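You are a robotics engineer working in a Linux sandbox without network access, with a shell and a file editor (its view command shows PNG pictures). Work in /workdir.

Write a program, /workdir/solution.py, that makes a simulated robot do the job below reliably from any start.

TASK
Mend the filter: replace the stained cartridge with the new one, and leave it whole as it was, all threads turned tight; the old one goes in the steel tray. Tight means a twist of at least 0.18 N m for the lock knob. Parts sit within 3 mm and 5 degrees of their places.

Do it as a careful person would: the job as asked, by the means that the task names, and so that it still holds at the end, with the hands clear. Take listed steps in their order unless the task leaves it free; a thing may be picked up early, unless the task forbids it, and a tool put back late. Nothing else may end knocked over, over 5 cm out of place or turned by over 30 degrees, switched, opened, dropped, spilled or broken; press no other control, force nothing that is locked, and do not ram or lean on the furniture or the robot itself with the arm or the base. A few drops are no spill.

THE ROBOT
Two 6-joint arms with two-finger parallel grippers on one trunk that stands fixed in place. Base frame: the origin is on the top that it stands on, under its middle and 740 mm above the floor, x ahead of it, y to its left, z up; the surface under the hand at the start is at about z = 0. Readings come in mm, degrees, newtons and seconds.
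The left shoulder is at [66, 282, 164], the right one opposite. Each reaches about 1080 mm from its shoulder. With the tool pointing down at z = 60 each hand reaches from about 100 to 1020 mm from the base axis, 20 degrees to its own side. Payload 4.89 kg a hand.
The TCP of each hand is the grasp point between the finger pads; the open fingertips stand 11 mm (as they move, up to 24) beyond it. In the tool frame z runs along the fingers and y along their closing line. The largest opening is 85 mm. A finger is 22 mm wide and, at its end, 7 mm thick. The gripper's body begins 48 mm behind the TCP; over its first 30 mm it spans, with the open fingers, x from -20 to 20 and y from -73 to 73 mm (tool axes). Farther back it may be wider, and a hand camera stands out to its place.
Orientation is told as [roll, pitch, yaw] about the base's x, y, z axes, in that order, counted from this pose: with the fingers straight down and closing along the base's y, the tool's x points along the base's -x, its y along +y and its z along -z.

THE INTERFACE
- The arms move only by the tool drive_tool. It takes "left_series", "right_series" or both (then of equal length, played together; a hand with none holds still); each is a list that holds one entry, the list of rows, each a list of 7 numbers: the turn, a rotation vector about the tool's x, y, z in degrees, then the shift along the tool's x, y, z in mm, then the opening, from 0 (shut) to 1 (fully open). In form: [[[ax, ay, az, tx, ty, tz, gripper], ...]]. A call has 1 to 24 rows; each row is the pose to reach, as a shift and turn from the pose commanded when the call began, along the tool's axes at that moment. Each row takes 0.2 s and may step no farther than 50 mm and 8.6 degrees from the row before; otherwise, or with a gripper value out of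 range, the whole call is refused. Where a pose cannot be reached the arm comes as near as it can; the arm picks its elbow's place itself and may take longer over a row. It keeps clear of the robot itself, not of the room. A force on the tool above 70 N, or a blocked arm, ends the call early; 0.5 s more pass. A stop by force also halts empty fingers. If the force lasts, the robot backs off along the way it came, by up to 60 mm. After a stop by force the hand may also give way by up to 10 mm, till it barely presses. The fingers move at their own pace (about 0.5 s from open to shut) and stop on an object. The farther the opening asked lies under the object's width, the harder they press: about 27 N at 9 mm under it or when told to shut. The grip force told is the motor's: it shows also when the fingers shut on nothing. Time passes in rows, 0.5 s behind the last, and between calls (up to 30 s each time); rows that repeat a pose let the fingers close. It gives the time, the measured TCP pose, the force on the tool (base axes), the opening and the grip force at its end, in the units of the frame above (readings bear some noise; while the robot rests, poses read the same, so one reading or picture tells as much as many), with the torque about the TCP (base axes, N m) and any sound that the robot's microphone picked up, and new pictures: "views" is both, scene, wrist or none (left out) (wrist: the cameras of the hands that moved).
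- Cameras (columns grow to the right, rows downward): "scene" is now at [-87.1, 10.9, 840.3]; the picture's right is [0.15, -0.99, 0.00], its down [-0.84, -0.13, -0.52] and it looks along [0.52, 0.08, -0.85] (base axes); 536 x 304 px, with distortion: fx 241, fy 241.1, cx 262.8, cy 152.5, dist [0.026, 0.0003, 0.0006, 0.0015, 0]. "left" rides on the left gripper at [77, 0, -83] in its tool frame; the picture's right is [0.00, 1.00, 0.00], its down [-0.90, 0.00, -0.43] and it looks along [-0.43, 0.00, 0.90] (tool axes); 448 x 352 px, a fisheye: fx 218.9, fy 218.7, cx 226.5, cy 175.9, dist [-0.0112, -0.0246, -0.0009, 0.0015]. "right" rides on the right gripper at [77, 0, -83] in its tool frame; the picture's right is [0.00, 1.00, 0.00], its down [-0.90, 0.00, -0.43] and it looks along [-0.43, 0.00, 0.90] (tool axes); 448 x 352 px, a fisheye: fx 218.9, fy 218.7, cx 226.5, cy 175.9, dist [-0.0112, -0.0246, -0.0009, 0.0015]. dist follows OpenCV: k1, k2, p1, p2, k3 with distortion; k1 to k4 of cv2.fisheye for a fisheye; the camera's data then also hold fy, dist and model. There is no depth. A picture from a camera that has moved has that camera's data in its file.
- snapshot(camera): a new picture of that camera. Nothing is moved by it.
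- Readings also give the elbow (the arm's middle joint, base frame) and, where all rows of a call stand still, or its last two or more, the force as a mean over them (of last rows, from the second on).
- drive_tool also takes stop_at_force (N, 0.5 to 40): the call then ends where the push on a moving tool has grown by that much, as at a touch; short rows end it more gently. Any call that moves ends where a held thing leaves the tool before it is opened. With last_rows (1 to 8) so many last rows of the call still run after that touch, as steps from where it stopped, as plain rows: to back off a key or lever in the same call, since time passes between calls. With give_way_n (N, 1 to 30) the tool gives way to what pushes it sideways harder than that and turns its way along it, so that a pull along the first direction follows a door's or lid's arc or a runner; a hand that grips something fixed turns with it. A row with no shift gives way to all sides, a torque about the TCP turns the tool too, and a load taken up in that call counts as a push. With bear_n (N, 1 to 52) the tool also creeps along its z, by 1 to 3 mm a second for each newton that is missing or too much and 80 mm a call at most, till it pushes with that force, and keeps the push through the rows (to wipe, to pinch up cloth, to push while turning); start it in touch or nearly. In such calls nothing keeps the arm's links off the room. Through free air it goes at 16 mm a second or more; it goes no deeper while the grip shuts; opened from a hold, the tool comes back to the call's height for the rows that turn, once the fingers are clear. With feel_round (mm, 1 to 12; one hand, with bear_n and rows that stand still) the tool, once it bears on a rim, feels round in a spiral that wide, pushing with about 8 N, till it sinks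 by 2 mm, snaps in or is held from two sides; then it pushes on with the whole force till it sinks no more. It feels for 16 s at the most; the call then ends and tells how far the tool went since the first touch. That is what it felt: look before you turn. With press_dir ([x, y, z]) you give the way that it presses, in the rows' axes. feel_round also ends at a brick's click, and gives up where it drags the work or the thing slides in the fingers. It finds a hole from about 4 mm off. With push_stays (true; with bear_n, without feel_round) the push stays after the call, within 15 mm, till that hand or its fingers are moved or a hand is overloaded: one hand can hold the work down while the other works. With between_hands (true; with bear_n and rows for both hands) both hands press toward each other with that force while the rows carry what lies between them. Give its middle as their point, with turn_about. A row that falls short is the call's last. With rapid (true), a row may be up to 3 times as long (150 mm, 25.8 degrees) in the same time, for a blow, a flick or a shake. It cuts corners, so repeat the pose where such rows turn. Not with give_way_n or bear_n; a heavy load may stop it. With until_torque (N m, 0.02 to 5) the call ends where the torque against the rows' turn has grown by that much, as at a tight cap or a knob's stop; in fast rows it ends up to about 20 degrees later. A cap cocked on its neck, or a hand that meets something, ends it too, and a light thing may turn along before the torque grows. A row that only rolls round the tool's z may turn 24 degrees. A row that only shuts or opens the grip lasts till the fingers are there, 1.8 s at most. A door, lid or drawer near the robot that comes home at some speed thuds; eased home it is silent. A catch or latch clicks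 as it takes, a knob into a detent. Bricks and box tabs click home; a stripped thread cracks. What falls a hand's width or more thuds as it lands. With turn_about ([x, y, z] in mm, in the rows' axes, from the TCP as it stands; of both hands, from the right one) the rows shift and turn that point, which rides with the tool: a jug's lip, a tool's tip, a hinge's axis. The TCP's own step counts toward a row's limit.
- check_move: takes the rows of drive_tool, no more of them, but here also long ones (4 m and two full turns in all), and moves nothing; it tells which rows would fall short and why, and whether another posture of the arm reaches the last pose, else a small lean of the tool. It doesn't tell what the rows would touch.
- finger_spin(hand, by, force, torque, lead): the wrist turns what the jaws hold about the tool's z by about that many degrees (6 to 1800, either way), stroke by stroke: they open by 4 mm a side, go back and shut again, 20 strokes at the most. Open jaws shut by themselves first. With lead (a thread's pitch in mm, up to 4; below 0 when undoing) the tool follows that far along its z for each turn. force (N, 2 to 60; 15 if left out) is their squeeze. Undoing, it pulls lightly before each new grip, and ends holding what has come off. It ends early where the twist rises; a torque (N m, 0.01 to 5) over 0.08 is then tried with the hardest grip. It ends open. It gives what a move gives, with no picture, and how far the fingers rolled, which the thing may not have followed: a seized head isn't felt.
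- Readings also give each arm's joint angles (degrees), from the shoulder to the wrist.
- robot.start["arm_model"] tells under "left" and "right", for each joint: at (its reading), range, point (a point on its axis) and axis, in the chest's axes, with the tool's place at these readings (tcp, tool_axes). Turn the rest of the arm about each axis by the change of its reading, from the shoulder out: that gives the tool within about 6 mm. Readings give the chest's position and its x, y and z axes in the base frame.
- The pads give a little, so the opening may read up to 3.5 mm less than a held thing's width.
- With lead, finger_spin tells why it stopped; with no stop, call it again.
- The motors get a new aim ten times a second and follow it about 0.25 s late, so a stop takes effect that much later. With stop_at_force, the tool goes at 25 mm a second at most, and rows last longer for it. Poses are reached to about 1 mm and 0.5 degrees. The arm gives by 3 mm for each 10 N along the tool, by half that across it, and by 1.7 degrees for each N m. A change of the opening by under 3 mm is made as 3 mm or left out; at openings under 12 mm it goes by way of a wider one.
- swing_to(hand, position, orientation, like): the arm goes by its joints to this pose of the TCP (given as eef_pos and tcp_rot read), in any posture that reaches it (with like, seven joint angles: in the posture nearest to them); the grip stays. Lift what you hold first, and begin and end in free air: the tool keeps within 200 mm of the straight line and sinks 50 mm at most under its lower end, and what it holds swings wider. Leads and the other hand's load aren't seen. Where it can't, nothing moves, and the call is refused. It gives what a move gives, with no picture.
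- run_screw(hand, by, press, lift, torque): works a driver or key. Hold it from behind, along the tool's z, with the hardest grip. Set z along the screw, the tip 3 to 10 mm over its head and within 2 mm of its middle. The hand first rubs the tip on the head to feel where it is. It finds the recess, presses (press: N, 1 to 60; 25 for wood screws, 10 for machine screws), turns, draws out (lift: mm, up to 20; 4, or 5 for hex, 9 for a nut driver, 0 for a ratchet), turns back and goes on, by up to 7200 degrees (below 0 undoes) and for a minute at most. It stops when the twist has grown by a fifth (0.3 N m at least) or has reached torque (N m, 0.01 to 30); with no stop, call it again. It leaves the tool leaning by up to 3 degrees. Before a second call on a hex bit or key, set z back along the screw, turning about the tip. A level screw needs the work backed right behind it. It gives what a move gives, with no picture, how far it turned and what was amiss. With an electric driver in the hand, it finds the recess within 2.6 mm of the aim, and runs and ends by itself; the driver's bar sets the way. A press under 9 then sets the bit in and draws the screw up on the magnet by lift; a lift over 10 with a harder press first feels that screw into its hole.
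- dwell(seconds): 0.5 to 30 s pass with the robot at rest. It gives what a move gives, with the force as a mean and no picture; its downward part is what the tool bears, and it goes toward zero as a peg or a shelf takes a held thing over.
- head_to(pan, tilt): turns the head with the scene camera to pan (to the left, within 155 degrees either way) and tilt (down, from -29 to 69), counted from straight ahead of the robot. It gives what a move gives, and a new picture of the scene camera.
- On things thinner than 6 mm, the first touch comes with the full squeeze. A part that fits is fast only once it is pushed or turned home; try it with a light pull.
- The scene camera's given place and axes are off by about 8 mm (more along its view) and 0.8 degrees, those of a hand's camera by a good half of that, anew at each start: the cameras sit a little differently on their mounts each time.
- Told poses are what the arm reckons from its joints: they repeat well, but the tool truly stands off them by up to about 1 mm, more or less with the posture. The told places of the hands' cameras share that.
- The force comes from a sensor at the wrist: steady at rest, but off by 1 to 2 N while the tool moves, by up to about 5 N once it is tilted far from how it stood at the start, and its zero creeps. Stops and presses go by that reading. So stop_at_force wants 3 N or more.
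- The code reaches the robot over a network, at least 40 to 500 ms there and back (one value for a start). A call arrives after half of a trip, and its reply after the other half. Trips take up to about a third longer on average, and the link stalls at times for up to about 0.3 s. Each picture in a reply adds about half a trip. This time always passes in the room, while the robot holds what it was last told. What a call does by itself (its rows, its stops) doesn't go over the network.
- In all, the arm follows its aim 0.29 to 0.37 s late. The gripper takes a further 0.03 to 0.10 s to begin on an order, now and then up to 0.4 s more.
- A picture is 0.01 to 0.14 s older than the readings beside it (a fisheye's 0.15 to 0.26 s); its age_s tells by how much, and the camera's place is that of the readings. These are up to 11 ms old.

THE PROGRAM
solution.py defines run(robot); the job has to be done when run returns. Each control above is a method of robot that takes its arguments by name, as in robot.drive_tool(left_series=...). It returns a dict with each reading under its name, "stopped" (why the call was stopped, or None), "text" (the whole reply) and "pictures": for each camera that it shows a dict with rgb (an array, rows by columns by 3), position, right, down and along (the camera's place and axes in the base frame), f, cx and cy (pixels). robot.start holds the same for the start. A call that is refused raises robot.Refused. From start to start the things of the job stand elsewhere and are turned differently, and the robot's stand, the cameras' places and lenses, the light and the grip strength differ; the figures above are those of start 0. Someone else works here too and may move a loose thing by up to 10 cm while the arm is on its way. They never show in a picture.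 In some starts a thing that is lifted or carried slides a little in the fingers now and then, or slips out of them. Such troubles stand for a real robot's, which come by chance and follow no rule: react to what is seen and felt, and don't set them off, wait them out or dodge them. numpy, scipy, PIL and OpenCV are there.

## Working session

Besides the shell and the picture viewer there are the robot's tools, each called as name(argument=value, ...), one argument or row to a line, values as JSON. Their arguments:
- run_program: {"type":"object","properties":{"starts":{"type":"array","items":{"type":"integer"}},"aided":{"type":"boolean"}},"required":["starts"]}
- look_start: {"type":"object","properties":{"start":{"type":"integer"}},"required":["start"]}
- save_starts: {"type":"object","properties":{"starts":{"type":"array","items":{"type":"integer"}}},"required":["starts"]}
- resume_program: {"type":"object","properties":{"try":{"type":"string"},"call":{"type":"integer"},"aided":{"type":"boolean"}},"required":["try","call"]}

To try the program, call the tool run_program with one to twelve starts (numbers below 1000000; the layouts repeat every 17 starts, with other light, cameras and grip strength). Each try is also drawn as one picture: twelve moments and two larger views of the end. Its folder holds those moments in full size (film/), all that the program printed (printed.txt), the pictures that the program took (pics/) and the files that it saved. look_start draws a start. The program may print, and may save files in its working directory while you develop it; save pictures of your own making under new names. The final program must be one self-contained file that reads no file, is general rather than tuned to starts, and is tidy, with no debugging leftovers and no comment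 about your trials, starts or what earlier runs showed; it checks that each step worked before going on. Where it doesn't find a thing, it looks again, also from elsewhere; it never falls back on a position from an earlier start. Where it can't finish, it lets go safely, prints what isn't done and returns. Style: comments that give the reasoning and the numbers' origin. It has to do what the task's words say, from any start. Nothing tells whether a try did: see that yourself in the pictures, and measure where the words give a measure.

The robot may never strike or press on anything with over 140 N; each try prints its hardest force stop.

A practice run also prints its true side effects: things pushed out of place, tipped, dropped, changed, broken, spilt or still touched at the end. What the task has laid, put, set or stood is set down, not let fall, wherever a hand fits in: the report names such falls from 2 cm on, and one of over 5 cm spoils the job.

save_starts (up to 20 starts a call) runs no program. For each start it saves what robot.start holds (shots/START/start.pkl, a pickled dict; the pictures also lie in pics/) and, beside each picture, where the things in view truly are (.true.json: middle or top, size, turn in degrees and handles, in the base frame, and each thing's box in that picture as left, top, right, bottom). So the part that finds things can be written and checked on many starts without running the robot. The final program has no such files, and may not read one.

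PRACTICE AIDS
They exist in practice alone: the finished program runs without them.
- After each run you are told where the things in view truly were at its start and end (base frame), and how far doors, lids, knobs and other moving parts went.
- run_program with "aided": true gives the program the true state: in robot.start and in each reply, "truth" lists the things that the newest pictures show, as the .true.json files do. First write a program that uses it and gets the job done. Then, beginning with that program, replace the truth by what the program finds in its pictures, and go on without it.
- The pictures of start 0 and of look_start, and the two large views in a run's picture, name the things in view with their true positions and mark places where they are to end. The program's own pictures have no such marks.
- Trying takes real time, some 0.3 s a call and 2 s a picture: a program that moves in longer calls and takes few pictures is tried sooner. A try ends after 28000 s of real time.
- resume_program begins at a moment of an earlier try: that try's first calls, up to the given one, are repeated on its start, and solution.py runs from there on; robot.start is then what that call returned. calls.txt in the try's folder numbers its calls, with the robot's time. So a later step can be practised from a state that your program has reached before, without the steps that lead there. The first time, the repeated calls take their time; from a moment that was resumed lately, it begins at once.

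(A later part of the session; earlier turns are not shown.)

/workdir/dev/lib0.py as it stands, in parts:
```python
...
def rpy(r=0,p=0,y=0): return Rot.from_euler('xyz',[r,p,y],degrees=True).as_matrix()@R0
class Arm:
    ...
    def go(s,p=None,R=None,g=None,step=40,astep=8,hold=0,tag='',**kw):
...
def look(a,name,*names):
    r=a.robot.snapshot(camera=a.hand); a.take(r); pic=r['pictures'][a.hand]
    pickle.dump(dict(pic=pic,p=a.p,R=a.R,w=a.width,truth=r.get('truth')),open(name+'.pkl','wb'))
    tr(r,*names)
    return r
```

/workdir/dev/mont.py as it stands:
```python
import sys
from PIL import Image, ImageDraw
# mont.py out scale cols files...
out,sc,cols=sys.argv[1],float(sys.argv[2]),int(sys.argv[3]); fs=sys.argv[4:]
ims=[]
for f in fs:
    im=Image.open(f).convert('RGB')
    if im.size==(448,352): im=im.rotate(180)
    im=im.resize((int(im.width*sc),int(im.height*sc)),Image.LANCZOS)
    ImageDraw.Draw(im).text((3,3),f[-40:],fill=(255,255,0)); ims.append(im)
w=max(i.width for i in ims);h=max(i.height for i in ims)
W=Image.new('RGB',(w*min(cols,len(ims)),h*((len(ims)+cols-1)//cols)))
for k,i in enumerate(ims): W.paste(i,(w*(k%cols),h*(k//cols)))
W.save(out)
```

run_program(
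  starts=[0],
  aided=true,
)

```text
start 0: the program crashed; ended at 4 s after 3 calls; force stops 0; side effects: none; picture: runs/003_start0/film.png
truly, at the start (base frame, mm): new cartridge middle [388.0, -69.0, 38.0], turned 160.0 degrees; filter housing middle [355.0, 70.0, 87.0], turned -90.0 degrees; lock knob middle [355.0, 70.0, 159.0], turned -90.0 degrees; stained cartridge middle [355.0, 70.0, 70.0], turned -90.0 degrees; filter scrap top [415.0, 242.0, 4.0], turned -86.0 degrees; leaflet middle [600.0, 51.0, 133.0], turned -89.0 degrees; steel tray middle [415.0, 242.0, 14.0], turned -86.0 degrees; enamel dish middle [415.0, -305.0, 25.0], turned -90.0 degrees
truly, at the end (base frame, mm): new cartridge middle [388.0, -69.0, 38.0], turned 160.0 degrees; filter housing middle [355.0, 70.0, 87.0], turned -90.0 degrees; lock knob middle [355.0, 70.0, 159.0], turned -90.0 degrees; stained cartridge middle [355.0, 70.0, 70.0], turned -90.0 degrees; filter scrap top [415.0, 242.0, 4.0], turned -86.0 degrees; steel tray middle [415.0, 242.0, 14.0], turned -86.0 degrees; leaflet middle [600.0, 51.0, 133.0], turned -89.0 degrees; cucumber piece middle [306.0, -305.0, 21.0], turned -90.0 degrees; enamel dish middle [415.0, -305.0, 25.0], turned -90.0 degrees; bamboo board middle [275.0, -305.0, 5.0], turned -90.0 degrees; cucumber piece middle [244.0, -305.0, 21.0], turned -90.0 degrees
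               t=2.4 p=[354.6, 70.1, 229.8] rot=[-0.2, 0.1, 0.1] F=[0.5, -1.1, 0.0] M=[0.17, 0.06, 0.0] w=51.1 ff=0.0 stop=None
               t=3.9 p=[355.0, 70.3, 175.9] rot=[0.0, 0.1, 0.1] F=[0.2, -0.3, 0.1] M=[0.05, 0.03, 0.01] w=51.1 ff=0.0 stop=None
Traceback (most recent call last):
  File "solution.py", line 56, in run
    a.go([355,70,176],hold=2); look(a,'k0','lock knob')
                               ~~~~^^^^^^^^^^^^^^^^^^^^
  File "solution.py", line 49, in look
    r=a.robot.snapshot(camera=a.hand); a.take(r); pic=r['pictures'][a.hand]
                                       ~~~~~~^^^
  File "solution.py", line 10, in take
    s.p=np.array(r[h+'_eef_pos'],float); s.R=rpy(*r[h+'_tcp_rot']); s.width=r[h+'_grip_width']; s.F=np.array(r[h+'_contact_force']); s.M=np.array(r[h+'_moment'])
                 ~^^^^^^^^^^^^^^
KeyError: 'right_eef_pos'
```

```bash
cd /workdir; sed -i "s/r=a.robot.snapshot(camera=a.hand); a.take(r); pic/r=a.robot.snapshot(camera=a.hand); pic/" dev/lib0.py solution.py
```

```text
(no output)
```

run_program(
  starts=[0],
  aided=true,
)

```text
start 0: the program ran to its end; ended at 230 s after 19 calls; force stops 0; side effects: filter nut is still touched; picture: runs/004_start0/film.png
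truly, at the start (base frame, mm): new cartridge middle [388.0, -69.0, 38.0], turned 160.0 degrees; filter housing middle [355.0, 70.0, 87.0], turned -90.0 degrees; lock knob middle [355.0, 70.0, 159.0], turned -90.0 degrees; stained cartridge middle [355.0, 70.0, 70.0], turned -90.0 degrees; filter scrap top [415.0, 242.0, 4.0], turned -86.0 degrees; leaflet middle [600.0, 51.0, 133.0], turned -89.0 degrees; steel tray middle [415.0, 242.0, 14.0], turned -86.0 degrees; enamel dish middle [415.0, -305.0, 25.0], turned -90.0 degrees
truly, at the end (base frame, mm): new cartridge middle [388.0, -69.0, 38.0], turned 160.0 degrees; filter housing middle [355.0, 70.0, 87.0], turned -90.0 degrees; lock knob middle [355.0, 70.0, 172.0], turned 110.0 degrees; stained cartridge middle [355.0, 70.0, 70.0], turned -90.0 degrees; filter scrap top [415.0, 242.0, 4.0], turned -86.0 degrees; steel tray middle [415.0, 242.0, 14.0], turned -86.0 degrees; leaflet middle [600.0, 51.0, 133.0], turned -89.0 degrees; cucumber piece middle [306.0, -305.0, 21.0], turned -90.0 degrees; enamel dish middle [415.0, -305.0, 25.0], turned -90.0 degrees; cucumber piece middle [244.0, -305.0, 21.0], turned -90.0 degrees; bamboo board middle [275.0, -305.0, 5.0], turned -90.0 degrees
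87.0] -90.0 0 [24.0, 150.0] {}
spin           t=140.6 p=[354.7, 69.7, 183.6] rot=[0.1, 0.1, -179.7] F=[0.4, 0.0, -0.2] M=[0.0, 0.05, -0.03] w=50.7 ff=0.0 stop=None
    ['fingers rolled: -360.0', 'strokes: 3'] {'stopped': None, 't': 140.6, 'fingers rolled': -360.0, 'strokes': 3}
   TRUE lock knob [355.0, 70.0, 164.0] -90.0 0 [155.0, 173.0] {}
   TRUE filter housing [355.0, 70.0, 87.0] -90.0 0 [24.0, 150.0] {}
spin           t=176.0 p=[354.7, 69.7, 185.5] rot=[0.0, -0.2, -179.7] F=[0.3, 0.0, 0.1] M=[0.0, 0.04, -0.04] w=50.7 ff=0.0 stop=None
    ['fingers rolled: -360.0', 'strokes: 3'] {'stopped': None, 't': 176.0, 'fingers rolled': -360.0, 'strokes': 3}
   TRUE lock knob [355.0, 70.0, 165.0] -90.0 0 [156.0, 174.0] {}
   TRUE filter housing [355.0, 70.0, 87.0] -90.0 0 [24.0, 150.0] {}
spin           t=211.4 p=[354.8, 70.0, 187.8] rot=[0.3, -0.4, -179.7] F=[-0.1, -0.2, -0.4] M=[0.03, -0.01, -0.03] w=50.7 ff=0.1 stop=None
    ['fingers rolled: -360.0', 'strokes: 3'] {'stopped': None, 't': 211.4, 'fingers rolled': -360.0, 'strokes': 3}
   TRUE lock knob [355.0, 70.0, 166.0] -90.0 0 [157.0, 175.0] {}
   TRUE filter housing [355.0, 70.0, 87.0] -90.0 0 [24.0, 150.0] {}
spin           t=229.8 p=[354.6, 69.8, 193.6] rot=[0.3, -0.2, -160.0] F=[0.3, -0.4, -0.5] M=[0.07, 0.04, -0.02] w=34.0 ff=27.0 stop=it has come off its thread and is still held
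    ['fingers rolled: -200.0', 'strokes: 2', 'stopped: it has come off its thread and is still held'] {'stopped': 'it has come off its thread and is still held', 't': 229.8, 'fingers rolled': -200.0, 'strokes': 2}
   TRUE lock knob [355.0, 70.0, 172.0] 110.0 1 [163.0, 181.0] {}
   TRUE filter housing [355.0, 70.0, 87.0] -90.0 0 [24.0, 150.0] {}
t: 229.8
left_eef_pos: [472.6, 302.6, 427.1]
left_tcp_rot: [0.0, 0.0, 0.0]
left_contact_force: [-0.1, -0.3, -0.3]
left_moment: [0.04, -0.01, -0.01]
left_grip_width: 85.1
left_finger_force: 0.0
left_joint angles: [-2.3, -10.1, 0.0, 87.4, 77.3, 90.0, -2.3]
left_elbow: [-14.9, 410.1, 581.9]
right_eef_pos: [354.6, 69.8, 193.6]
right_tcp_rot: [0.3, -0.2, -160.0]
right_contact_force: [0.3, -0.4, -0.5]
right_moment: [0.07, 0.04, -0.02]
right_grip_width: 34.0
right_finger_force: 27.0
right_joint angles: [45.5, 12.5, 0.0, 98.8, 111.0, 90.2, -154.6]
right_elbow: [120.1, -349.2, 579.1]
chest position: [-0.0, 0.1, 164.0]
chest axes: [[1.0, 0.0, 0.0], [0.0, 1.0, 0.0], [0.0, 0.0, 1.0]]
head pan, tilt: [8.6, 58.6]
fingers rolled: -200.0
strokes: 2
stopped: it has come off its thread and is still held
```

```bash
cd /workdir; head -26 runs/004_start0/printed.txt; cat runs/004_start0/calls.txt;  F=($(ls runs/004_start0/pics/*right.png)); python3 dev/mont.py /tmp/a.png 1.3 3 ${F[@]:1:3} ${F[@]: -3:3}
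```

```text
               t=2.4 p=[354.3, 70.2, 229.6] rot=[-0.2, 0.1, 0.1] F=[0.4, -1.1, 0.0] M=[0.18, 0.05, 0.0] w=51.1 ff=0.0 stop=None
               t=3.9 p=[354.8, 70.3, 176.1] rot=[0.0, 0.1, 0.1] F=[0.1, -0.4, 0.3] M=[0.06, 0.01, 0.0] w=51.1 ff=0.0 stop=None
   TRUE lock knob [355.0, 70.0, 159.0] -90.0 0 [150.0, 168.0] {}
grip           t=5.8 p=[354.7, 70.0, 176.4] rot=[-0.1, 0.1, 0.1] F=[0.2, -2.3, 0.9] M=[-0.01, 0.03, 0.0] w=34.0 ff=26.4 stop=None
   TRUE lock knob [355.0, 70.0, 159.0] -90.0 0 [150.0, 168.0] {}
spin           t=31.6 p=[354.1, 69.8, 177.7] rot=[0.1, -0.3, 179.9] F=[0.0, -0.4, -0.2] M=[0.05, 0.01, 0.0] w=50.7 ff=0.0 stop=None
    ['fingers rolled: -360.0', 'strokes: 3'] {'stopped': None, 't': 31.6, 'fingers rolled': -360.0, 'strokes': 3}
   TRUE lock knob [355.0, 70.0, 160.0] -90.0 0 [151.0, 169.0] {}
   TRUE filter housing [355.0, 70.0, 87.0] -90.0 0 [24.0, 150.0] {}
spin           t=68.4 p=[353.7, 69.9, 179.7] rot=[0.3, -0.1, 179.9] F=[0.3, -0.3, 0.0] M=[0.06, 0.04, -0.01] w=50.7 ff=0.1 stop=None
    ['fingers rolled: -360.0', 'strokes: 3'] {'stopped': None, 't': 68.4, 'fingers rolled': -360.0, 'strokes': 3}
   TRUE lock knob [355.0, 70.0, 161.0] -90.0 0 [152.0, 170.0] {}
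   TRUE filter housing [355.0, 70.0, 87.0] -90.0 0 [24.0, 150.0] {}
spin           t=104.0 p=[354.8, 69.6, 181.6] rot=[-0.3, 0.1, -179.8] F=[-0.2, 0.0, -0.2] M=[0.0, -0.04, -0.02] w=50.7 ff=0.1 stop=None
    ['fingers rolled: -360.0', 'strokes: 3'] {'stopped': None, 't': 104.0, 'fingers rolled': -360.0, 'strokes': 3}
   TRUE lock knob [355.0, 70.0, 163.0] -90.0 0 [154.0, 172.0] {}
   TRUE filter housing [355.0, 70.0, 87.0] -90.0 0 [24.0, 150.0] {}
spin           t=140.6 p=[354.7, 69.7, 183.6] rot=[0.1, 0.1, -179.7] F=[0.4, 0.0, -0.2] M=[0.0, 0.05, -0.03] w=50.7 ff=0.0 stop=None
    ['fingers rolled: -360.0', 'strokes: 3'] {'stopped': None, 't': 140.6, 'fingers rolled': -360.0, 'strokes': 3}
   TRUE lock knob [355.0, 70.0, 164.0] -90.0 0 [155.0, 173.0] {}
   TRUE filter housing [355.0, 70.0, 87.0] -90.0 0 [24.0, 150.0] {}
spin           t=176.0 p=[354.7, 69.7, 185.5] rot=[0.0, -0.2, -179.7] F=[0.3, 0.0, 0.1] M=[0.0, 0.04, -0.04] w=50.7 ff=0.0 stop=None
    ['fingers rolled: -360.0', 'strokes: 3'] {'stopped': None, 't': 176.0, 'fingers rolled': -360.0, 'strokes': 3}
   TRUE lock knob [355.0, 70.0, 165.0] -90.0 0 [156.0, 174.0] {}
   TRUE filter housing [355.0, 70.0, 87.0] -90.0 0 [24.0, 150.0] {}
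spin           t=211.4 p=[354.8, 70.0, 187.8] rot=[0.3, -0.4, -179.7] F=[-0.1, -0.2, -0.4] M=[0.03, -0.01, -0.03] w=50.7 ff=0.1 stop=None
1 2.4 s drive_tool
2 3.9 s drive_tool
3 4.0 s snapshot
4 5.8 s drive_tool
5 5.9 s snapshot
6 31.6 s finger_spin
7 31.6 s snapshot
8 68.4 s finger_spin
9 68.5 s snapshot
10 104.0 s finger_spin
11 104.1 s snapshot
12 140.6 s finger_spin
13 140.7 s snapshot
14 176.0 s finger_spin
15 176.1 s snapshot
16 211.4 s finger_spin
17 211.5 s snapshot
18 229.8 s finger_spin
19 229.8 s snapshot
```

View /tmp/a.png

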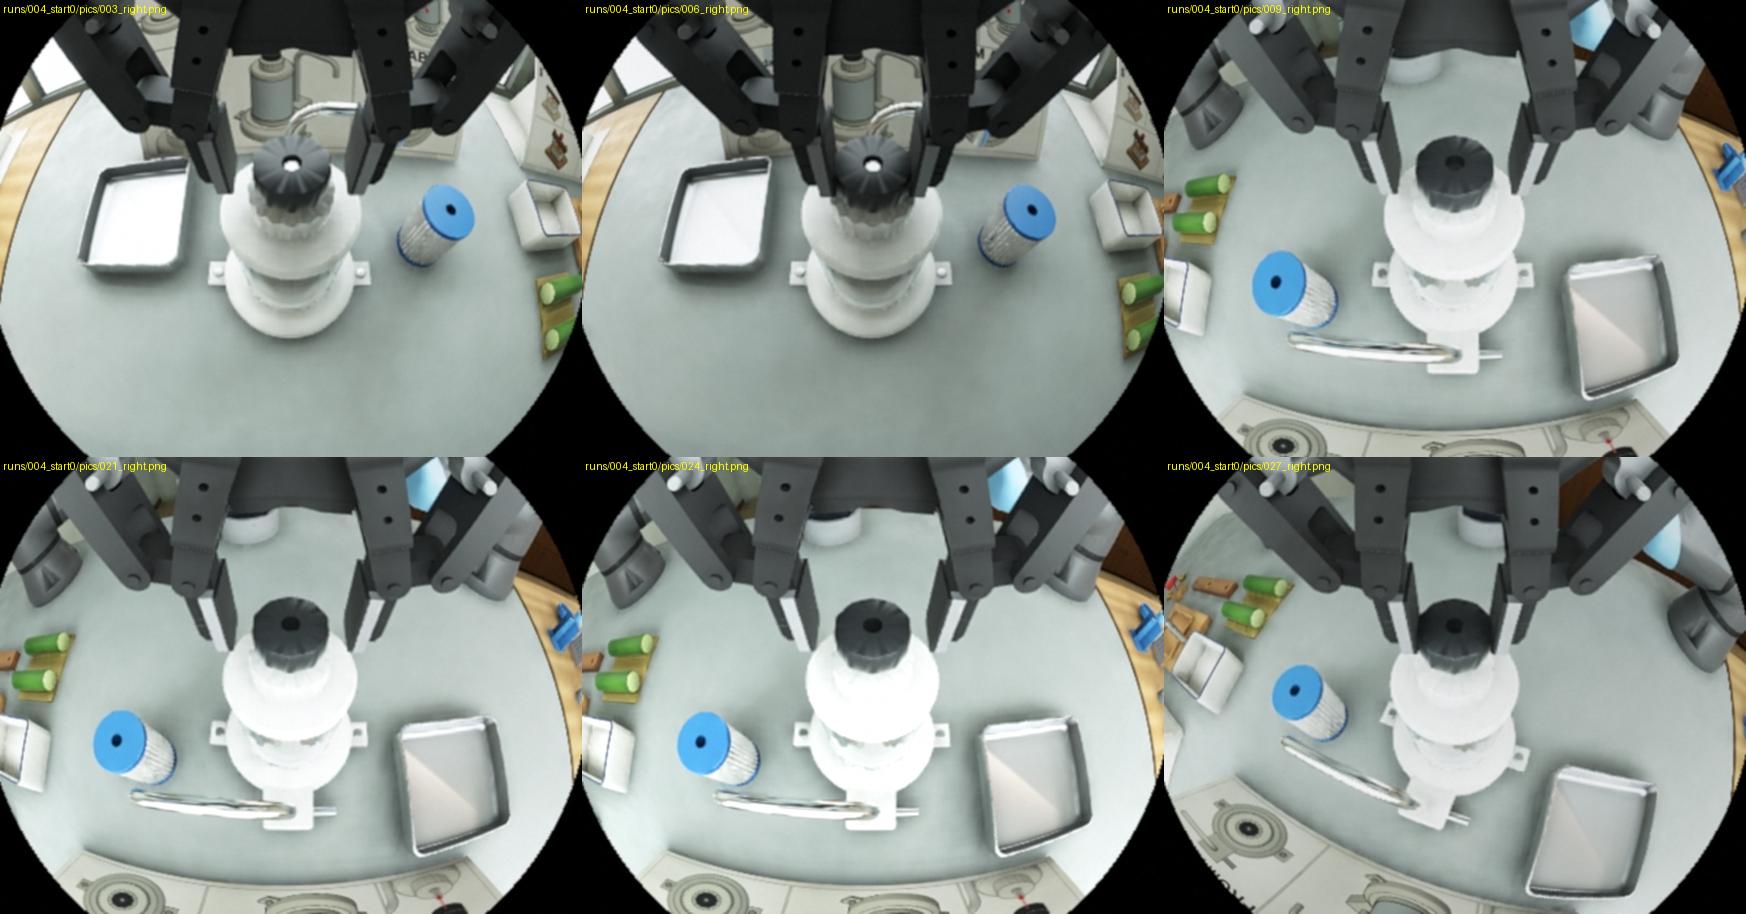

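```bash
cd /workdir; cat dev/lib0.py > solution.py; cat >> solution.py <<'EOF'
def run(robot):
    a=Arm(robot,'right'); a.g=0.2
    a.go([355,70,230],tag='lift')
    a.go(R=rpy(0,0,-80)); a.go(R=rpy(0,0,0)); look(a,'a0','lock knob')
    a.go([230,-100,230]); a.go([230,-100,45],hold=2); look(a,'a1','lock knob')
    a.go([230,-100,20],stop_at_force=4,tag='touch'); look(a,'a2','lock knob')
    a.go(g=0.6,hold=2); a.go([230,-100,70],hold=2); look(a,'a3','lock knob')
    a.go([230,-100,230]); a.go([355,70,230],g=0.8); a.go([355,70,190],hold=2); look(a,'a4','filter housing')
    a.go([355,70,158],hold=2,stop_at_force=5); look(a,'a5','filter housing')
    a.go(g=0.0,hold=3,tag='grip'); look(a,'a6','filter housing')
    a.go([355,70,170],stop_at_force=15,tag='pull'); look(a,'a7','filter housing','stained cartridge')
    print(a.r['text'])
EOF
```

```text
(no output)
```

resume_program(
  try="004_start0",
  call=18,
  aided=true,
)

```text
start 0: the program ran to its end; ended at 253 s after 22 calls; force stops 1, the hardest at 82 N; side effects: filter housing is still touched; picture: runs/005_start0/film.png
truly, at the start (base frame, mm): new cartridge middle [388.0, -69.0, 38.0], turned 160.0 degrees; filter housing middle [355.0, 70.0, 87.0], turned -90.0 degrees; lock knob middle [355.0, 70.0, 159.0], turned -90.0 degrees; stained cartridge middle [355.0, 70.0, 70.0], turned -90.0 degrees; filter scrap top [415.0, 242.0, 4.0], turned -86.0 degrees; leaflet middle [600.0, 51.0, 133.0], turned -89.0 degrees; steel tray middle [415.0, 242.0, 14.0], turned -86.0 degrees; enamel dish middle [415.0, -305.0, 25.0], turned -90.0 degrees
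truly, at the end (base frame, mm): new cartridge middle [388.0, -69.0, 38.0], turned 160.0 degrees; filter housing middle [355.0, 69.0, 88.0], turned 88.0 degrees; lock knob middle [336.0, 270.0, 17.0], turned 110.0 degrees; stained cartridge middle [354.0, 71.0, 70.0], turned -88.0 degrees; filter scrap top [415.0, 243.0, 4.0], turned -87.0 degrees; steel tray middle [415.0, 243.0, 14.0], turned -87.0 degrees; leaflet middle [600.0, 51.0, 133.0], turned -89.0 degrees; enamel dish middle [415.0, -305.0, 25.0], turned -90.0 degrees; cucumber piece middle [306.0, -305.0, 21.0], turned -90.0 degrees
knob [336.0, 270.0, 17.0] 110.0 62 [-2.0, 35.0] {}
               t=244.6 p=[246.9, -48.2, 194.3] rot=[3.8, -0.7, -137.7] F=[0.3, -0.2, 0.0] M=[0.04, 0.05, -0.03] w=51.1 ff=0.1 stop=None
               t=246.6 p=[370.8, 122.8, 190.3] rot=[3.9, -0.9, -137.7] F=[-0.2, -0.1, -0.1] M=[0.03, -0.06, -0.01] w=68.5 ff=0.0 stop=None
               t=247.9 p=[369.9, 122.5, 150.0] rot=[3.9, -0.8, -137.7] F=[0.1, -0.6, 0.4] M=[0.09, 0.02, 0.01] w=68.5 ff=0.0 stop=None
   TRUE filter housing [354.0, 70.0, 87.0] 50.0 0 [24.0, 150.0] {}
               t=249.4 p=[370.0, 122.8, 145.8] rot=[4.1, -0.8, -137.8] F=[-0.6, 0.0, 1.9] M=[-0.03, -0.04, -0.02] w=68.5 ff=0.9 stop=stopped in row 1 (right hand): the force on the tool changed by as much as was asked; the commanded pose now lies on the row's line, as far along as the tool got
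   TRUE filter housing [354.0, 70.0, 87.0] 50.0 0 [24.0, 150.0] {}
grip           t=251.5 p=[369.8, 123.0, 145.8] rot=[3.8, -0.6, -137.8] F=[-0.4, -0.6, 0.6] M=[0.1, -0.05, 0.0] w=0.0 ff=21.6 stop=None
   TRUE filter housing [355.0, 71.0, 87.0] 87.0 0 [24.0, 150.0] {}
pull           t=253.1 p=[367.2, 118.2, 148.1] rot=[3.3, -0.3, -137.7] F=[0.8, 3.3, -0.1] M=[0.11, -0.02, -0.01] w=0.0 ff=21.7 stop=stopped in row 1 (right hand): the force on the tool changed by as much as was asked; the commanded pose now lies on the row's line, as far along as the tool got
   TRUE filter housing [355.0, 69.0, 88.0] 88.0 0 [25.0, 151.0] {}
   TRUE stained cartridge [354.0, 71.0, 70.0] -88.0 0 [32.0, 107.0] {}
t: 253.1
left_eef_pos: [472.8, 302.0, 426.8]
left_tcp_rot: [0.0, 0.0, 0.0]
left_contact_force: [-0.4, -0.4, 0.0]
left_moment: [0.05, -0.06, -0.01]
left_grip_width: 85.1
left_finger_force: 0.0
left_joint angles: [-2.3, -10.1, 0.0, 87.4, 77.3, 90.0, -2.3]
left_elbow: [-14.0, 409.9, 581.9]
right_eef_pos: [367.2, 118.2, 148.1]
right_tcp_rot: [3.3, -0.3, -137.7]
right_contact_force: [0.8, 3.3, -0.1]
right_moment: [0.11, -0.02, -0.01]
right_grip_width: 0.0
right_finger_force: 21.7
right_joint angles: [49.1, 21.6, 0.0, 93.8, 114.8, 93.3, -173.2]
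right_elbow: [156.9, -297.0, 558.9]
right joints allow a turn about the tool's z of: [340.0, 0.0]
chest position: [-0.0, 0.1, 164.0]
chest axes: [[1.0, -0.0001, 0.0], [0.0001, 1.0, 0.0], [0.0, 0.0, 1.0]]
head pan, tilt: [8.6, 58.6]
stops so far: 1, the hardest at 82 N
stopped in row 1 (right hand): the force on the tool changed by as much as was asked; the commanded pose now lies on the row's line, as far along as the tool got
```

```bash
cd /workdir; head -14 runs/005_start0/printed.txt | cut -c1-420
```

```text
lift           t=230.7 p=[354.8, 69.7, 230.6] rot=[0.3, -0.2, -160.0] F=[0.0, -0.4, -0.4] M=[0.06, -0.01, -0.03] w=34.0 ff=27.0 stop=None
               t=232.3 p=[353.6, 71.8, 230.2] rot=[0.3, -0.3, -138.9] F=[0.1, -0.3, 0.0] M=[0.07, -0.01, -0.01] w=34.0 ff=27.4 stop=None
               t=233.3 p=[353.5, 71.7, 230.1] rot=[0.8, -0.2, -138.6] F=[0.1, -0.2, -0.1] M=[0.04, 0.0, -0.01] w=34.0 ff=26.8 stop=None
   TRUE lock knob [354.0, 72.0, 208.0] 131.0 1 [199.0, 218.0] {}
               t=235.4 p=[334.1, 282.7, 228.4] rot=[0.8, -0.2, -138.6] F=[0.1, -0.1, -0.1] M=[0.03, -0.03, -0.01] w=34.0 ff=26.8 stop=None
               t=237.6 p=[335.3, 280.9, 50.2] rot=[1.2, 0.0, -138.7] F=[-3.0, -2.9, 16.1] M=[-0.22, -0.16, -0.07] w=34.4 ff=26.9 stop=None
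   TRUE lock knob [336.0, 281.0, 31.0] 127.0 13 [17.0, 44.0] {}
touch          t=238.9 p=[335.0, 281.2, 49.7] rot=[1.2, 0.2, -138.6] F=[-0.7, -0.1, 3.2] M=[-0.01, -0.07, -0.02] w=34.8 ff=27.0 stop=stopped in row 1 (right hand): the force on the tool changed by as much as was asked; the commanded pose now lies on the row's line, as far along as the tool got
   TRUE lock knob [336.0, 281.0, 31.0] 126.0 15 [16.0, 45.0] {}
               t=240.6 p=[335.1, 280.3, 49.7] rot=[0.9, -0.3, -138.6] F=[-0.1, -0.4, 0.2] M=[0.06, -0.02, -0.01] w=51.4 ff=0.0 stop=None
               t=242.3 p=[276.3, 129.1, 57.0] rot=[5.2, 0.7, -138.4] F=[0.3, 1.5, -1.2] M=[-0.17, 0.06, -0.02] w=49.6 ff=0.1 stop=stopped in row 6 (right hand): the force on the tool passed its limit at 82 N (the readings are from after the stop); the commanded pose is now the measured one
   TRUE lock knob [336.0, 270.0, 17.0] 110.0 62 [-2.0, 35.0] {}
               t=244.6 p=[246.9, -48.2, 194.3] rot=[3.8, -0.7, -137.7] F=[0.3, -0.2, 0.0] M=[0.04, 0.05, -0.03] w=51.1 ff=0.1 stop=None
               t=246.6 p=[370.8, 122.8, 190.3] rot=[3.9, -0.9, -137.7] F=[-0.2, -0.1, -0.1] M=[0.03, -0.06, -0.01] w=68.5 ff=0.0 stop=None
```

```bash
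cd /workdir; python3 -c "
import pickle
for s in range(17):
    st=pickle.load(open(f'shots/{s}/start.pkl','rb'))
    print(s,st['left_joint angles'],st['right_joint angles'], st['pictures']['left']['f'],st['pictures']['left']['cx'],st['pictures']['left']['dist'], st['pictures']['left']['rgb'].shape)
"
cat > dev/lib1.py <<'EOF'
import numpy as np, cv2, pickle, json
from scipy.spatial.transform import Rotation as Rot
DOWN=np.diag([-1.,1.,-1.])
def rpy(r=0,p=0,y=0): return Rot.from_euler('xyz',[r,p,y],degrees=True).as_matrix()@DOWN
class Short(Exception): pass
class Hand:
    def __init__(s,robot,side):
        s.robot=robot; s.side=side; s.sign=1 if side=='left' else -1
        s.take(robot.start); s.opening=s.width if s.squeeze<5 else 0; s.sync()
    def take(s,r):
        h=s.side; s.r=r
        s.pos=np.array(r[h+'_eef_pos'],float); s.axes=rpy(*r[h+'_tcp_rot']); s.width=r[h+'_grip_width']; s.force=np.array(r[h+'_contact_force']); s.moment=np.array(r[h+'_moment'])
        s.squeeze=r[h+'_finger_force']; s.q=r[h+'_joint angles']
    def sync(s):
        s.aim=s.pos.copy(); s.aim_axes=s.axes.copy()
        rough=s.sign*(s.q[6]-s.q[0]); y=s.r[s.side+'_tcp_rot'][2]
        s.yaw=y+360*round((rough-y)/360)
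    def mid_yaw(s,p):
        dx,dy=p[0]-60,p[1]-420*s.sign
        return np.degrees(np.arctan2(dy,dx)+s.sign*np.arcsin(min(1,133.3/np.hypot(dx,dy))))
    def show(s,tag=''):
        r=s.r;h=s.side
        print(f"{tag:10s} t={r['t']} p={r[h+'_eef_pos']} rot={r[h+'_tcp_rot']} F={r[h+'_contact_force']} M={r[h+'_moment']} w={r[h+'_grip_width']} ff={r[h+'_finger_force']} q7={s.q[6]} stop={r['stopped']}", [l for l in r['text'].split('\n') if not l.startswith(('left','right','chest','head','t:','stop'))] or '')
    def play(s,poses,tag='',**kw):
        while poses:
            ch,poses=poses[:24],poses[24:]
            rows=[[*np.degrees(Rot.from_matrix(s.aim_axes.T@rpy(0,0,y)).as_rotvec()),*(s.aim_axes.T@(q-s.aim)),min(1,g/85)] for q,y,g in ch]
            rows=[[float(v) for v in r] for r in rows]
            r=s.robot.drive_tool(**{s.side+'_series':[rows]},**kw); s.take(r)
            s.aim,s.yaw,s.opening=ch[-1]; s.aim_axes=rpy(0,0,s.yaw)
            s.show(tag)
            if r['stopped'] or 'bear_n' in kw or 'give_way_n' in kw:
                s.sync(); break
            if np.linalg.norm(s.pos-s.aim)>6 or np.degrees(Rot.from_matrix(s.axes.T@s.aim_axes).magnitude())>3:
                s.sync(); print(r['text']); raise Short()
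        return r
    def go(s,p=None,yaw=None,g=None,step=45,astep=None,hold=0,tag='',**kw):
        p=s.aim if p is None else np.array(p,float); yaw=s.yaw if yaw is None else yaw
        g=s.opening if g is None else g
        d=np.linalg.norm(p-s.aim)
        if astep is None: astep=8
        n=int(max(1,np.ceil(d/step),np.ceil(abs(yaw-s.yaw)/astep)))
        poses=[(s.aim+(p-s.aim)*k/n, s.yaw+(yaw-s.yaw)*k/n,g) for k in range(1,n+1)]
        return s.play(poses+[poses[-1]]*hold,tag,**kw)
    def roll(s,by,lead=0,astep=23,g=None,tag='roll',hold=0,**kw):
        g=s.opening if g is None else g
        n=int(np.ceil(abs(by)/astep))
        rows=[[0.,0.,float(-by*k/n),0.,0.,float(-lead*by*k/n/360),float(min(1,g/85))] for k in range(1,n+1)]
        r=s.robot.drive_tool(**{s.side+'_series':[rows+rows[-1:]*hold]},**kw); s.take(r)
        s.aim=s.aim+s.aim_axes[:,2]*rows[-1][5]; s.aim_axes=s.aim_axes@Rot.from_euler('z',-by,degrees=True).as_matrix(); s.yaw+=by; s.opening=g
        if r['stopped'] or 'bear_n' in kw or 'give_way_n' in kw: s.sync()
        s.show(tag); return r
def truth(r,name):
    for t in (r.get('truth') or []):
        if t['name']==name: return t
def tr(r,*names):
    for n in names:
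        t=truth(r,n)
        if t: print('   TRUE',n,t.get('centre'),t['yaw'],t.get('tilt'),t.get('foot_top_z'),{k:v for k,v in t.items() if k not in ('name','centre','top','size','yaw','foot_top_z','box','tilt')})
def look(a,name,*names):
    r=a.robot.snapshot(camera=a.side); pic=r['pictures'][a.side]
    pickle.dump(dict(pic=pic,p=a.pos,R=a.axes,w=a.width,truth=r.get('truth')),open(name+'.pkl','wb'))
    tr(r,*names)
    return r
def spin(a,**kw):
    r=a.robot.finger_spin(hand=a.side,**kw); a.take(r); a.sync(); a.show('spin'); a.opening=a.width if a.squeeze<5 else 0
    return r
EOF
cat dev/lib1.py > solution.py; cat >> solution.py <<'EOF'
def run(robot):
    b=Hand(robot,'right'); b.go([400,-420,400])
    a=Hand(robot,'left'); X,Y=355,70
    m=a.mid_yaw([X,Y]); print(m)
    a.go([X,Y,230],0,g=50)
    a.go([X,Y,176]); 
    a.roll(m-160-a.yaw)
    a.go(g=0,tag='grip')
    a.roll(30,astep=3,until_torque=0.1); look(a,'k0','lock knob')
    a.roll(30,astep=3,until_torque=0.1); look(a,'k0','lock knob')
    for i in range(9):
        a.roll(m+160-a.yaw,lead=1.25)
        z=a.aim.copy()
        a.go(z+[0,0,2.5],tag='pull'); look(a,f'k{i+1}','lock knob')
        if a.force[2]>-2.5: break
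        a.go(z,tag='back')
        a.go(g=46,tag='open')
        a.roll(m-160-a.yaw)
        a.go(g=0,tag='grip')
    a.go([X,Y,215]); a.roll(-a.yaw); look(a,'a0','lock knob')
    a.go([250,-60,215]); a.go([250,-60,40]); look(a,'a1','lock knob')
    a.go([250,-60,20],stop_at_force=4,tag='touch'); look(a,'a2','lock knob')
    a.go(g=55); a.go([250,-60,70]); look(a,'a3','lock knob')
    a.go([250,-60,230]); a.go([X,Y,230],g=65); a.go([X,Y,190]); look(a,'a4','filter housing')
    a.go([X,Y,158],stop_at_force=5); look(a,'a5','filter housing')
    a.go(g=0.0,tag='grip'); look(a,'a6','filter housing')
    a.go([X,Y,170],stop_at_force=15,tag='pull'); look(a,'a7','filter housing','stained cartridge')
EOF
```

```text
0 [-2.3, -10.1, 0.0, 87.4, 77.3, 90.0, -2.3] [21.2, -0.9, 0.0, 81.2, 80.2, 90.0, 21.1] 218.9 226.5 [-0.0112 -0.0246 -0.0009  0.0015] (352, 448, 3)
1 [-4.5, -11.7, 0.0, 87.2, 75.6, 90.0, -4.5] [27.7, 6.4, 0.0, 75.5, 82.0, 90.0, 27.7] 218.9 226.5 [-0.0112 -0.0246 -0.0009  0.0015] (352, 448, 3)
2 [-6.9, 6.3, 0.0, 82.7, 89.0, 90.0, -7.0] [20.8, 11.9, 0.0, 74.3, 86.2, 89.9, 20.9] 218.9 226.5 [-0.0112 -0.0246 -0.0009  0.0015] (352, 448, 3)
3 [-39.2, -24.7, 0.0, 100.4, 75.7, 90.0, -39.2] [41.1, 8.0, 0.0, 77.1, 85.2, 90.0, 41.1] 218.9 226.5 [-0.0112 -0.0246 -0.0009  0.0015] (352, 448, 3)
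4 [-15.4, -12.4, 0.0, 96.6, 84.1, 90.0, -15.4] [30.0, -4.8, 0.0, 82.5, 77.7, 90.0, 30.0] 218.9 226.5 [-0.0112 -0.0246 -0.0009  0.0015] (352, 448, 3)
5 [-33.4, -18.3, 0.0, 99.5, 81.3, 90.0, -33.5] [35.5, 15.8, 0.0, 65.1, 81.0, 90.0, 35.5] 218.9 226.5 [-0.0112 -0.0246 -0.0009  0.0015] (352, 448, 3)
6 [-14.8, -5.2, 0.0, 82.8, 77.5, 90.0, -14.8] [26.6, 5.6, 0.0, 73.4, 79.0, 90.0, 26.6] 218.9 226.5 [-0.0112 -0.0246 -0.0009  0.0015] (352, 448, 3)
7 [-88.8, 33.5, 0.0, 45.4, 79.0, 90.0, -88.9] [40.7, 7.5, 0.0, 79.2, 86.7, 90.0, 40.7] 218.9 226.5 [-0.0112 -0.0246 -0.0009  0.0015] (352, 448, 3)
8 [-14.3, -10.1, 0.0, 94.5, 84.6, 90.0, -14.3] [21.4, 12.6, 0.0, 75.6, 88.2, 90.0, 21.4] 218.9 226.5 [-0.0112 -0.0246 -0.0009  0.0015] (352, 448, 3)
9 [1.2, -8.1, 0.0, 93.5, 85.4, 89.9, 1.3] [13.2, 3.9, 0.0, 80.7, 84.6, 90.0, 13.2] 218.9 226.5 [-0.0112 -0.0246 -0.0009  0.0015] (352, 448, 3)
10 [-2.3, -9.6, 0.0, 84.2, 74.7, 90.0, -2.3] [27.0, 6.2, 0.0, 72.4, 78.6, 89.9, 27.1] 218.9 226.5 [-0.0112 -0.0246 -0.0009  0.0015] (352, 448, 3)
11 [-11.5, -19.0, 0.0, 103.6, 84.6, 90.0, -11.5] [30.3, -4.6, 0.0, 83.3, 78.7, 90.0, 30.3] 218.9 226.5 [-0.0112 -0.0246 -0.0009  0.0015] (352, 448, 3)
12 [-0.5, -8.9, 0.0, 88.5, 79.5, 90.0, -0.5] [27.0, 5.8, 0.0, 74.8, 80.5, 90.1, 26.9] 218.9 226.5 [-0.0112 -0.0246 -0.0009  0.0015] (352, 448, 3)
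13 [-88.8, 32.2, 0.0, 51.6, 83.7, 90.3, -88.9] [41.8, 8.8, 0.0, 78.1, 86.9, 90.0, 41.8] 218.9 226.5 [-0.0112 -0.0246 -0.0009  0.0015] (352, 448, 3)
14 [-0.4, 6.9, 0.0, 80.5, 87.4, 90.0, -0.4] [22.6, 0.4, 0.0, 82.1, 82.4, 90.0, 22.5] 218.9 226.5 [-0.0112 -0.0246 -0.0009  0.0015] (352, 448, 3)
15 [-14.8, -4.9, 0.0, 89.8, 84.8, 90.0, -14.8] [13.7, 4.3, 0.0, 81.0, 85.4, 90.0, 13.7] 218.9 226.5 [-0.0112 -0.0246 -0.0009  0.0015] (352, 448, 3)
16 [-6.6, -13.7, 0.0, 90.2, 76.5, 90.0, -6.5] [20.9, -1.3, 0.0, 82.2, 80.9, 90.0, 20.9] 218.9 226.5 [-0.0112 -0.0246 -0.0009  0.0015] (352, 448, 3)
```

run_program(
  starts=[0],
  aided=true,
)

```text
start 0: the program ran to its end; ended at 112 s after 75 calls; force stops 0; side effects: filter housing is still touched; picture: runs/006_start0/film.png
truly, at the start (base frame, mm): new cartridge middle [388.0, -69.0, 38.0], turned 160.0 degrees; filter housing middle [355.0, 70.0, 87.0], turned -90.0 degrees; lock knob middle [355.0, 70.0, 159.0], turned -90.0 degrees; stained cartridge middle [355.0, 70.0, 70.0], turned -90.0 degrees; filter scrap top [415.0, 242.0, 4.0], turned -86.0 degrees; leaflet middle [600.0, 51.0, 133.0], turned -89.0 degrees; steel tray middle [415.0, 242.0, 14.0], turned -86.0 degrees; enamel dish middle [415.0, -305.0, 25.0], turned -90.0 degrees
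truly, at the end (base frame, mm): new cartridge middle [388.0, -69.0, 38.0], turned 160.0 degrees; filter housing middle [355.0, 70.0, 99.0], turned -90.0 degrees; sealing collar middle [355.0, 70.0, 116.0], turned -90.0 degrees; lock knob middle [250.0, -60.0, 9.0], turned -136.0 degrees; stained cartridge middle [355.0, 70.0, 70.0], turned -90.0 degrees; filter scrap top [415.0, 242.0, 4.0], turned -86.0 degrees; steel tray middle [415.0, 242.0, 14.0], turned -86.0 degrees; leaflet middle [600.0, 51.0, 133.0], turned -89.0 degrees; leaflet middle [614.0, -520.0, 133.0], turned -90.0 degrees; press frame middle [395.0, -520.0, 62.0], turned -90.0 degrees; enamel dish middle [415.0, -305.0, 25.0], turned -90.0 degrees; cucumber piece middle [306.0, -305.0, 21.0], turned -90.0 degrees; bamboo board middle [275.0, -305.0, 5.0], turned -90.0 degrees; cucumber piece middle [244.0, -305.0, 21.0], turned -90.0 degrees; yoke bar middle [260.0, -520.0, 8.0], turned -90.0 degrees
-0.1, 127.0] F=[-0.3, -1.4, -0.1] M=[0.2, -0.05, 0.0] w=33.7 ff=26.3 q7=159.9 stop=None 
roll       t=95.2 p=[354.7, 69.7, 214.4] rot=[-0.2, -0.2, 0.1] F=[-0.9, -0.9, -0.4] M=[0.12, -0.12, 0.0] w=33.7 ff=26.0 q7=33.0 stop=None 
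   TRUE lock knob [355.0, 70.0, 197.0] -135.0 0 [188.0, 206.0] {}
           t=96.9 p=[249.9, -60.2, 214.4] rot=[-0.2, -0.2, 0.1] F=[-0.3, -0.2, 0.0] M=[0.01, -0.03, 0.02] w=33.7 ff=26.6 q7=53.5 stop=None 
           t=98.5 p=[249.8, -59.9, 39.7] rot=[-0.2, -0.2, 0.1] F=[-0.7, -0.5, 0.7] M=[0.07, -0.1, 0.02] w=33.7 ff=26.6 q7=53.5 stop=None 
   TRUE lock knob [250.0, -60.0, 23.0] -135.0 0 [14.0, 32.0] {}
touch      t=100.2 p=[249.6, -60.1, 26.1] rot=[-0.2, -0.2, 0.1] F=[-0.6, -0.2, 1.9] M=[0.02, -0.1, 0.01] w=33.7 ff=26.2 q7=53.5 stop=stopped in row 1 (left hand): the force on the tool changed by as much as was asked; the commanded pose now lies on the row's line, as far along as the tool got 
   TRUE lock knob [250.0, -60.0, 9.0] -136.0 0 [0.0, 18.0] {}
           t=101.3 p=[249.6, -60.1, 26.0] rot=[0.3, -0.1, 0.1] F=[-0.8, -0.6, 0.7] M=[0.1, -0.11, 0.01] w=55.5 ff=0.1 q7=53.6 stop=None 
           t=102.3 p=[250.8, -60.1, 69.7] rot=[0.2, -0.1, 0.1] F=[-0.6, -0.4, 0.3] M=[0.06, -0.08, 0.0] w=55.5 ff=0.1 q7=53.6 stop=None 
   TRUE lock knob [250.0, -60.0, 9.0] -136.0 0 [0.0, 18.0] {}
           t=104.0 p=[250.6, -60.8, 229.9] rot=[0.2, -0.1, 0.1] F=[-0.8, -0.7, -0.2] M=[0.1, -0.11, -0.01] w=55.5 ff=0.1 q7=53.6 stop=None 
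           t=105.6 p=[356.7, 69.0, 230.4] rot=[0.0, 0.5, 0.1] F=[-0.5, -0.4, 0.0] M=[0.06, -0.08, 0.0] w=65.5 ff=0.1 q7=32.9 stop=None 
           t=106.5 p=[355.8, 69.2, 190.6] rot=[0.2, 0.4, 0.1] F=[-1.2, -0.5, 0.5] M=[0.06, -0.18, 0.01] w=65.5 ff=0.0 q7=33.0 stop=None 
   TRUE filter housing [355.0, 70.0, 87.0] -90.0 0 [24.0, 150.0] {}
           t=108.7 p=[356.1, 69.3, 158.2] rot=[0.2, 0.4, 0.1] F=[-0.8, -0.9, 0.6] M=[0.14, -0.13, 0.01] w=65.5 ff=0.1 q7=33.0 stop=None 
   TRUE filter housing [355.0, 70.0, 87.0] -90.0 0 [24.0, 150.0] {}
grip       t=110.9 p=[356.0, 69.2, 158.4] rot=[0.1, 0.4, 0.1] F=[-0.6, -0.1, 1.1] M=[0.01, -0.11, 0.01] w=42.2 ff=26.5 q7=33.0 stop=None 
   TRUE filter housing [355.0, 69.0, 87.0] -90.0 0 [24.0, 150.0] {}
pull       t=112.2 p=[355.7, 69.2, 170.1] rot=[0.1, 0.4, 0.1] F=[-0.2, -0.4, -1.2] M=[0.06, -0.05, -0.01] w=42.2 ff=27.2 q7=33.0 stop=None 
   TRUE filter housing [355.0, 70.0, 99.0] -90.0 0 [36.0, 162.0] {}
   TRUE stained cartridge [355.0, 70.0, 70.0] -90.0 0 [32.0, 107.0] {}
```

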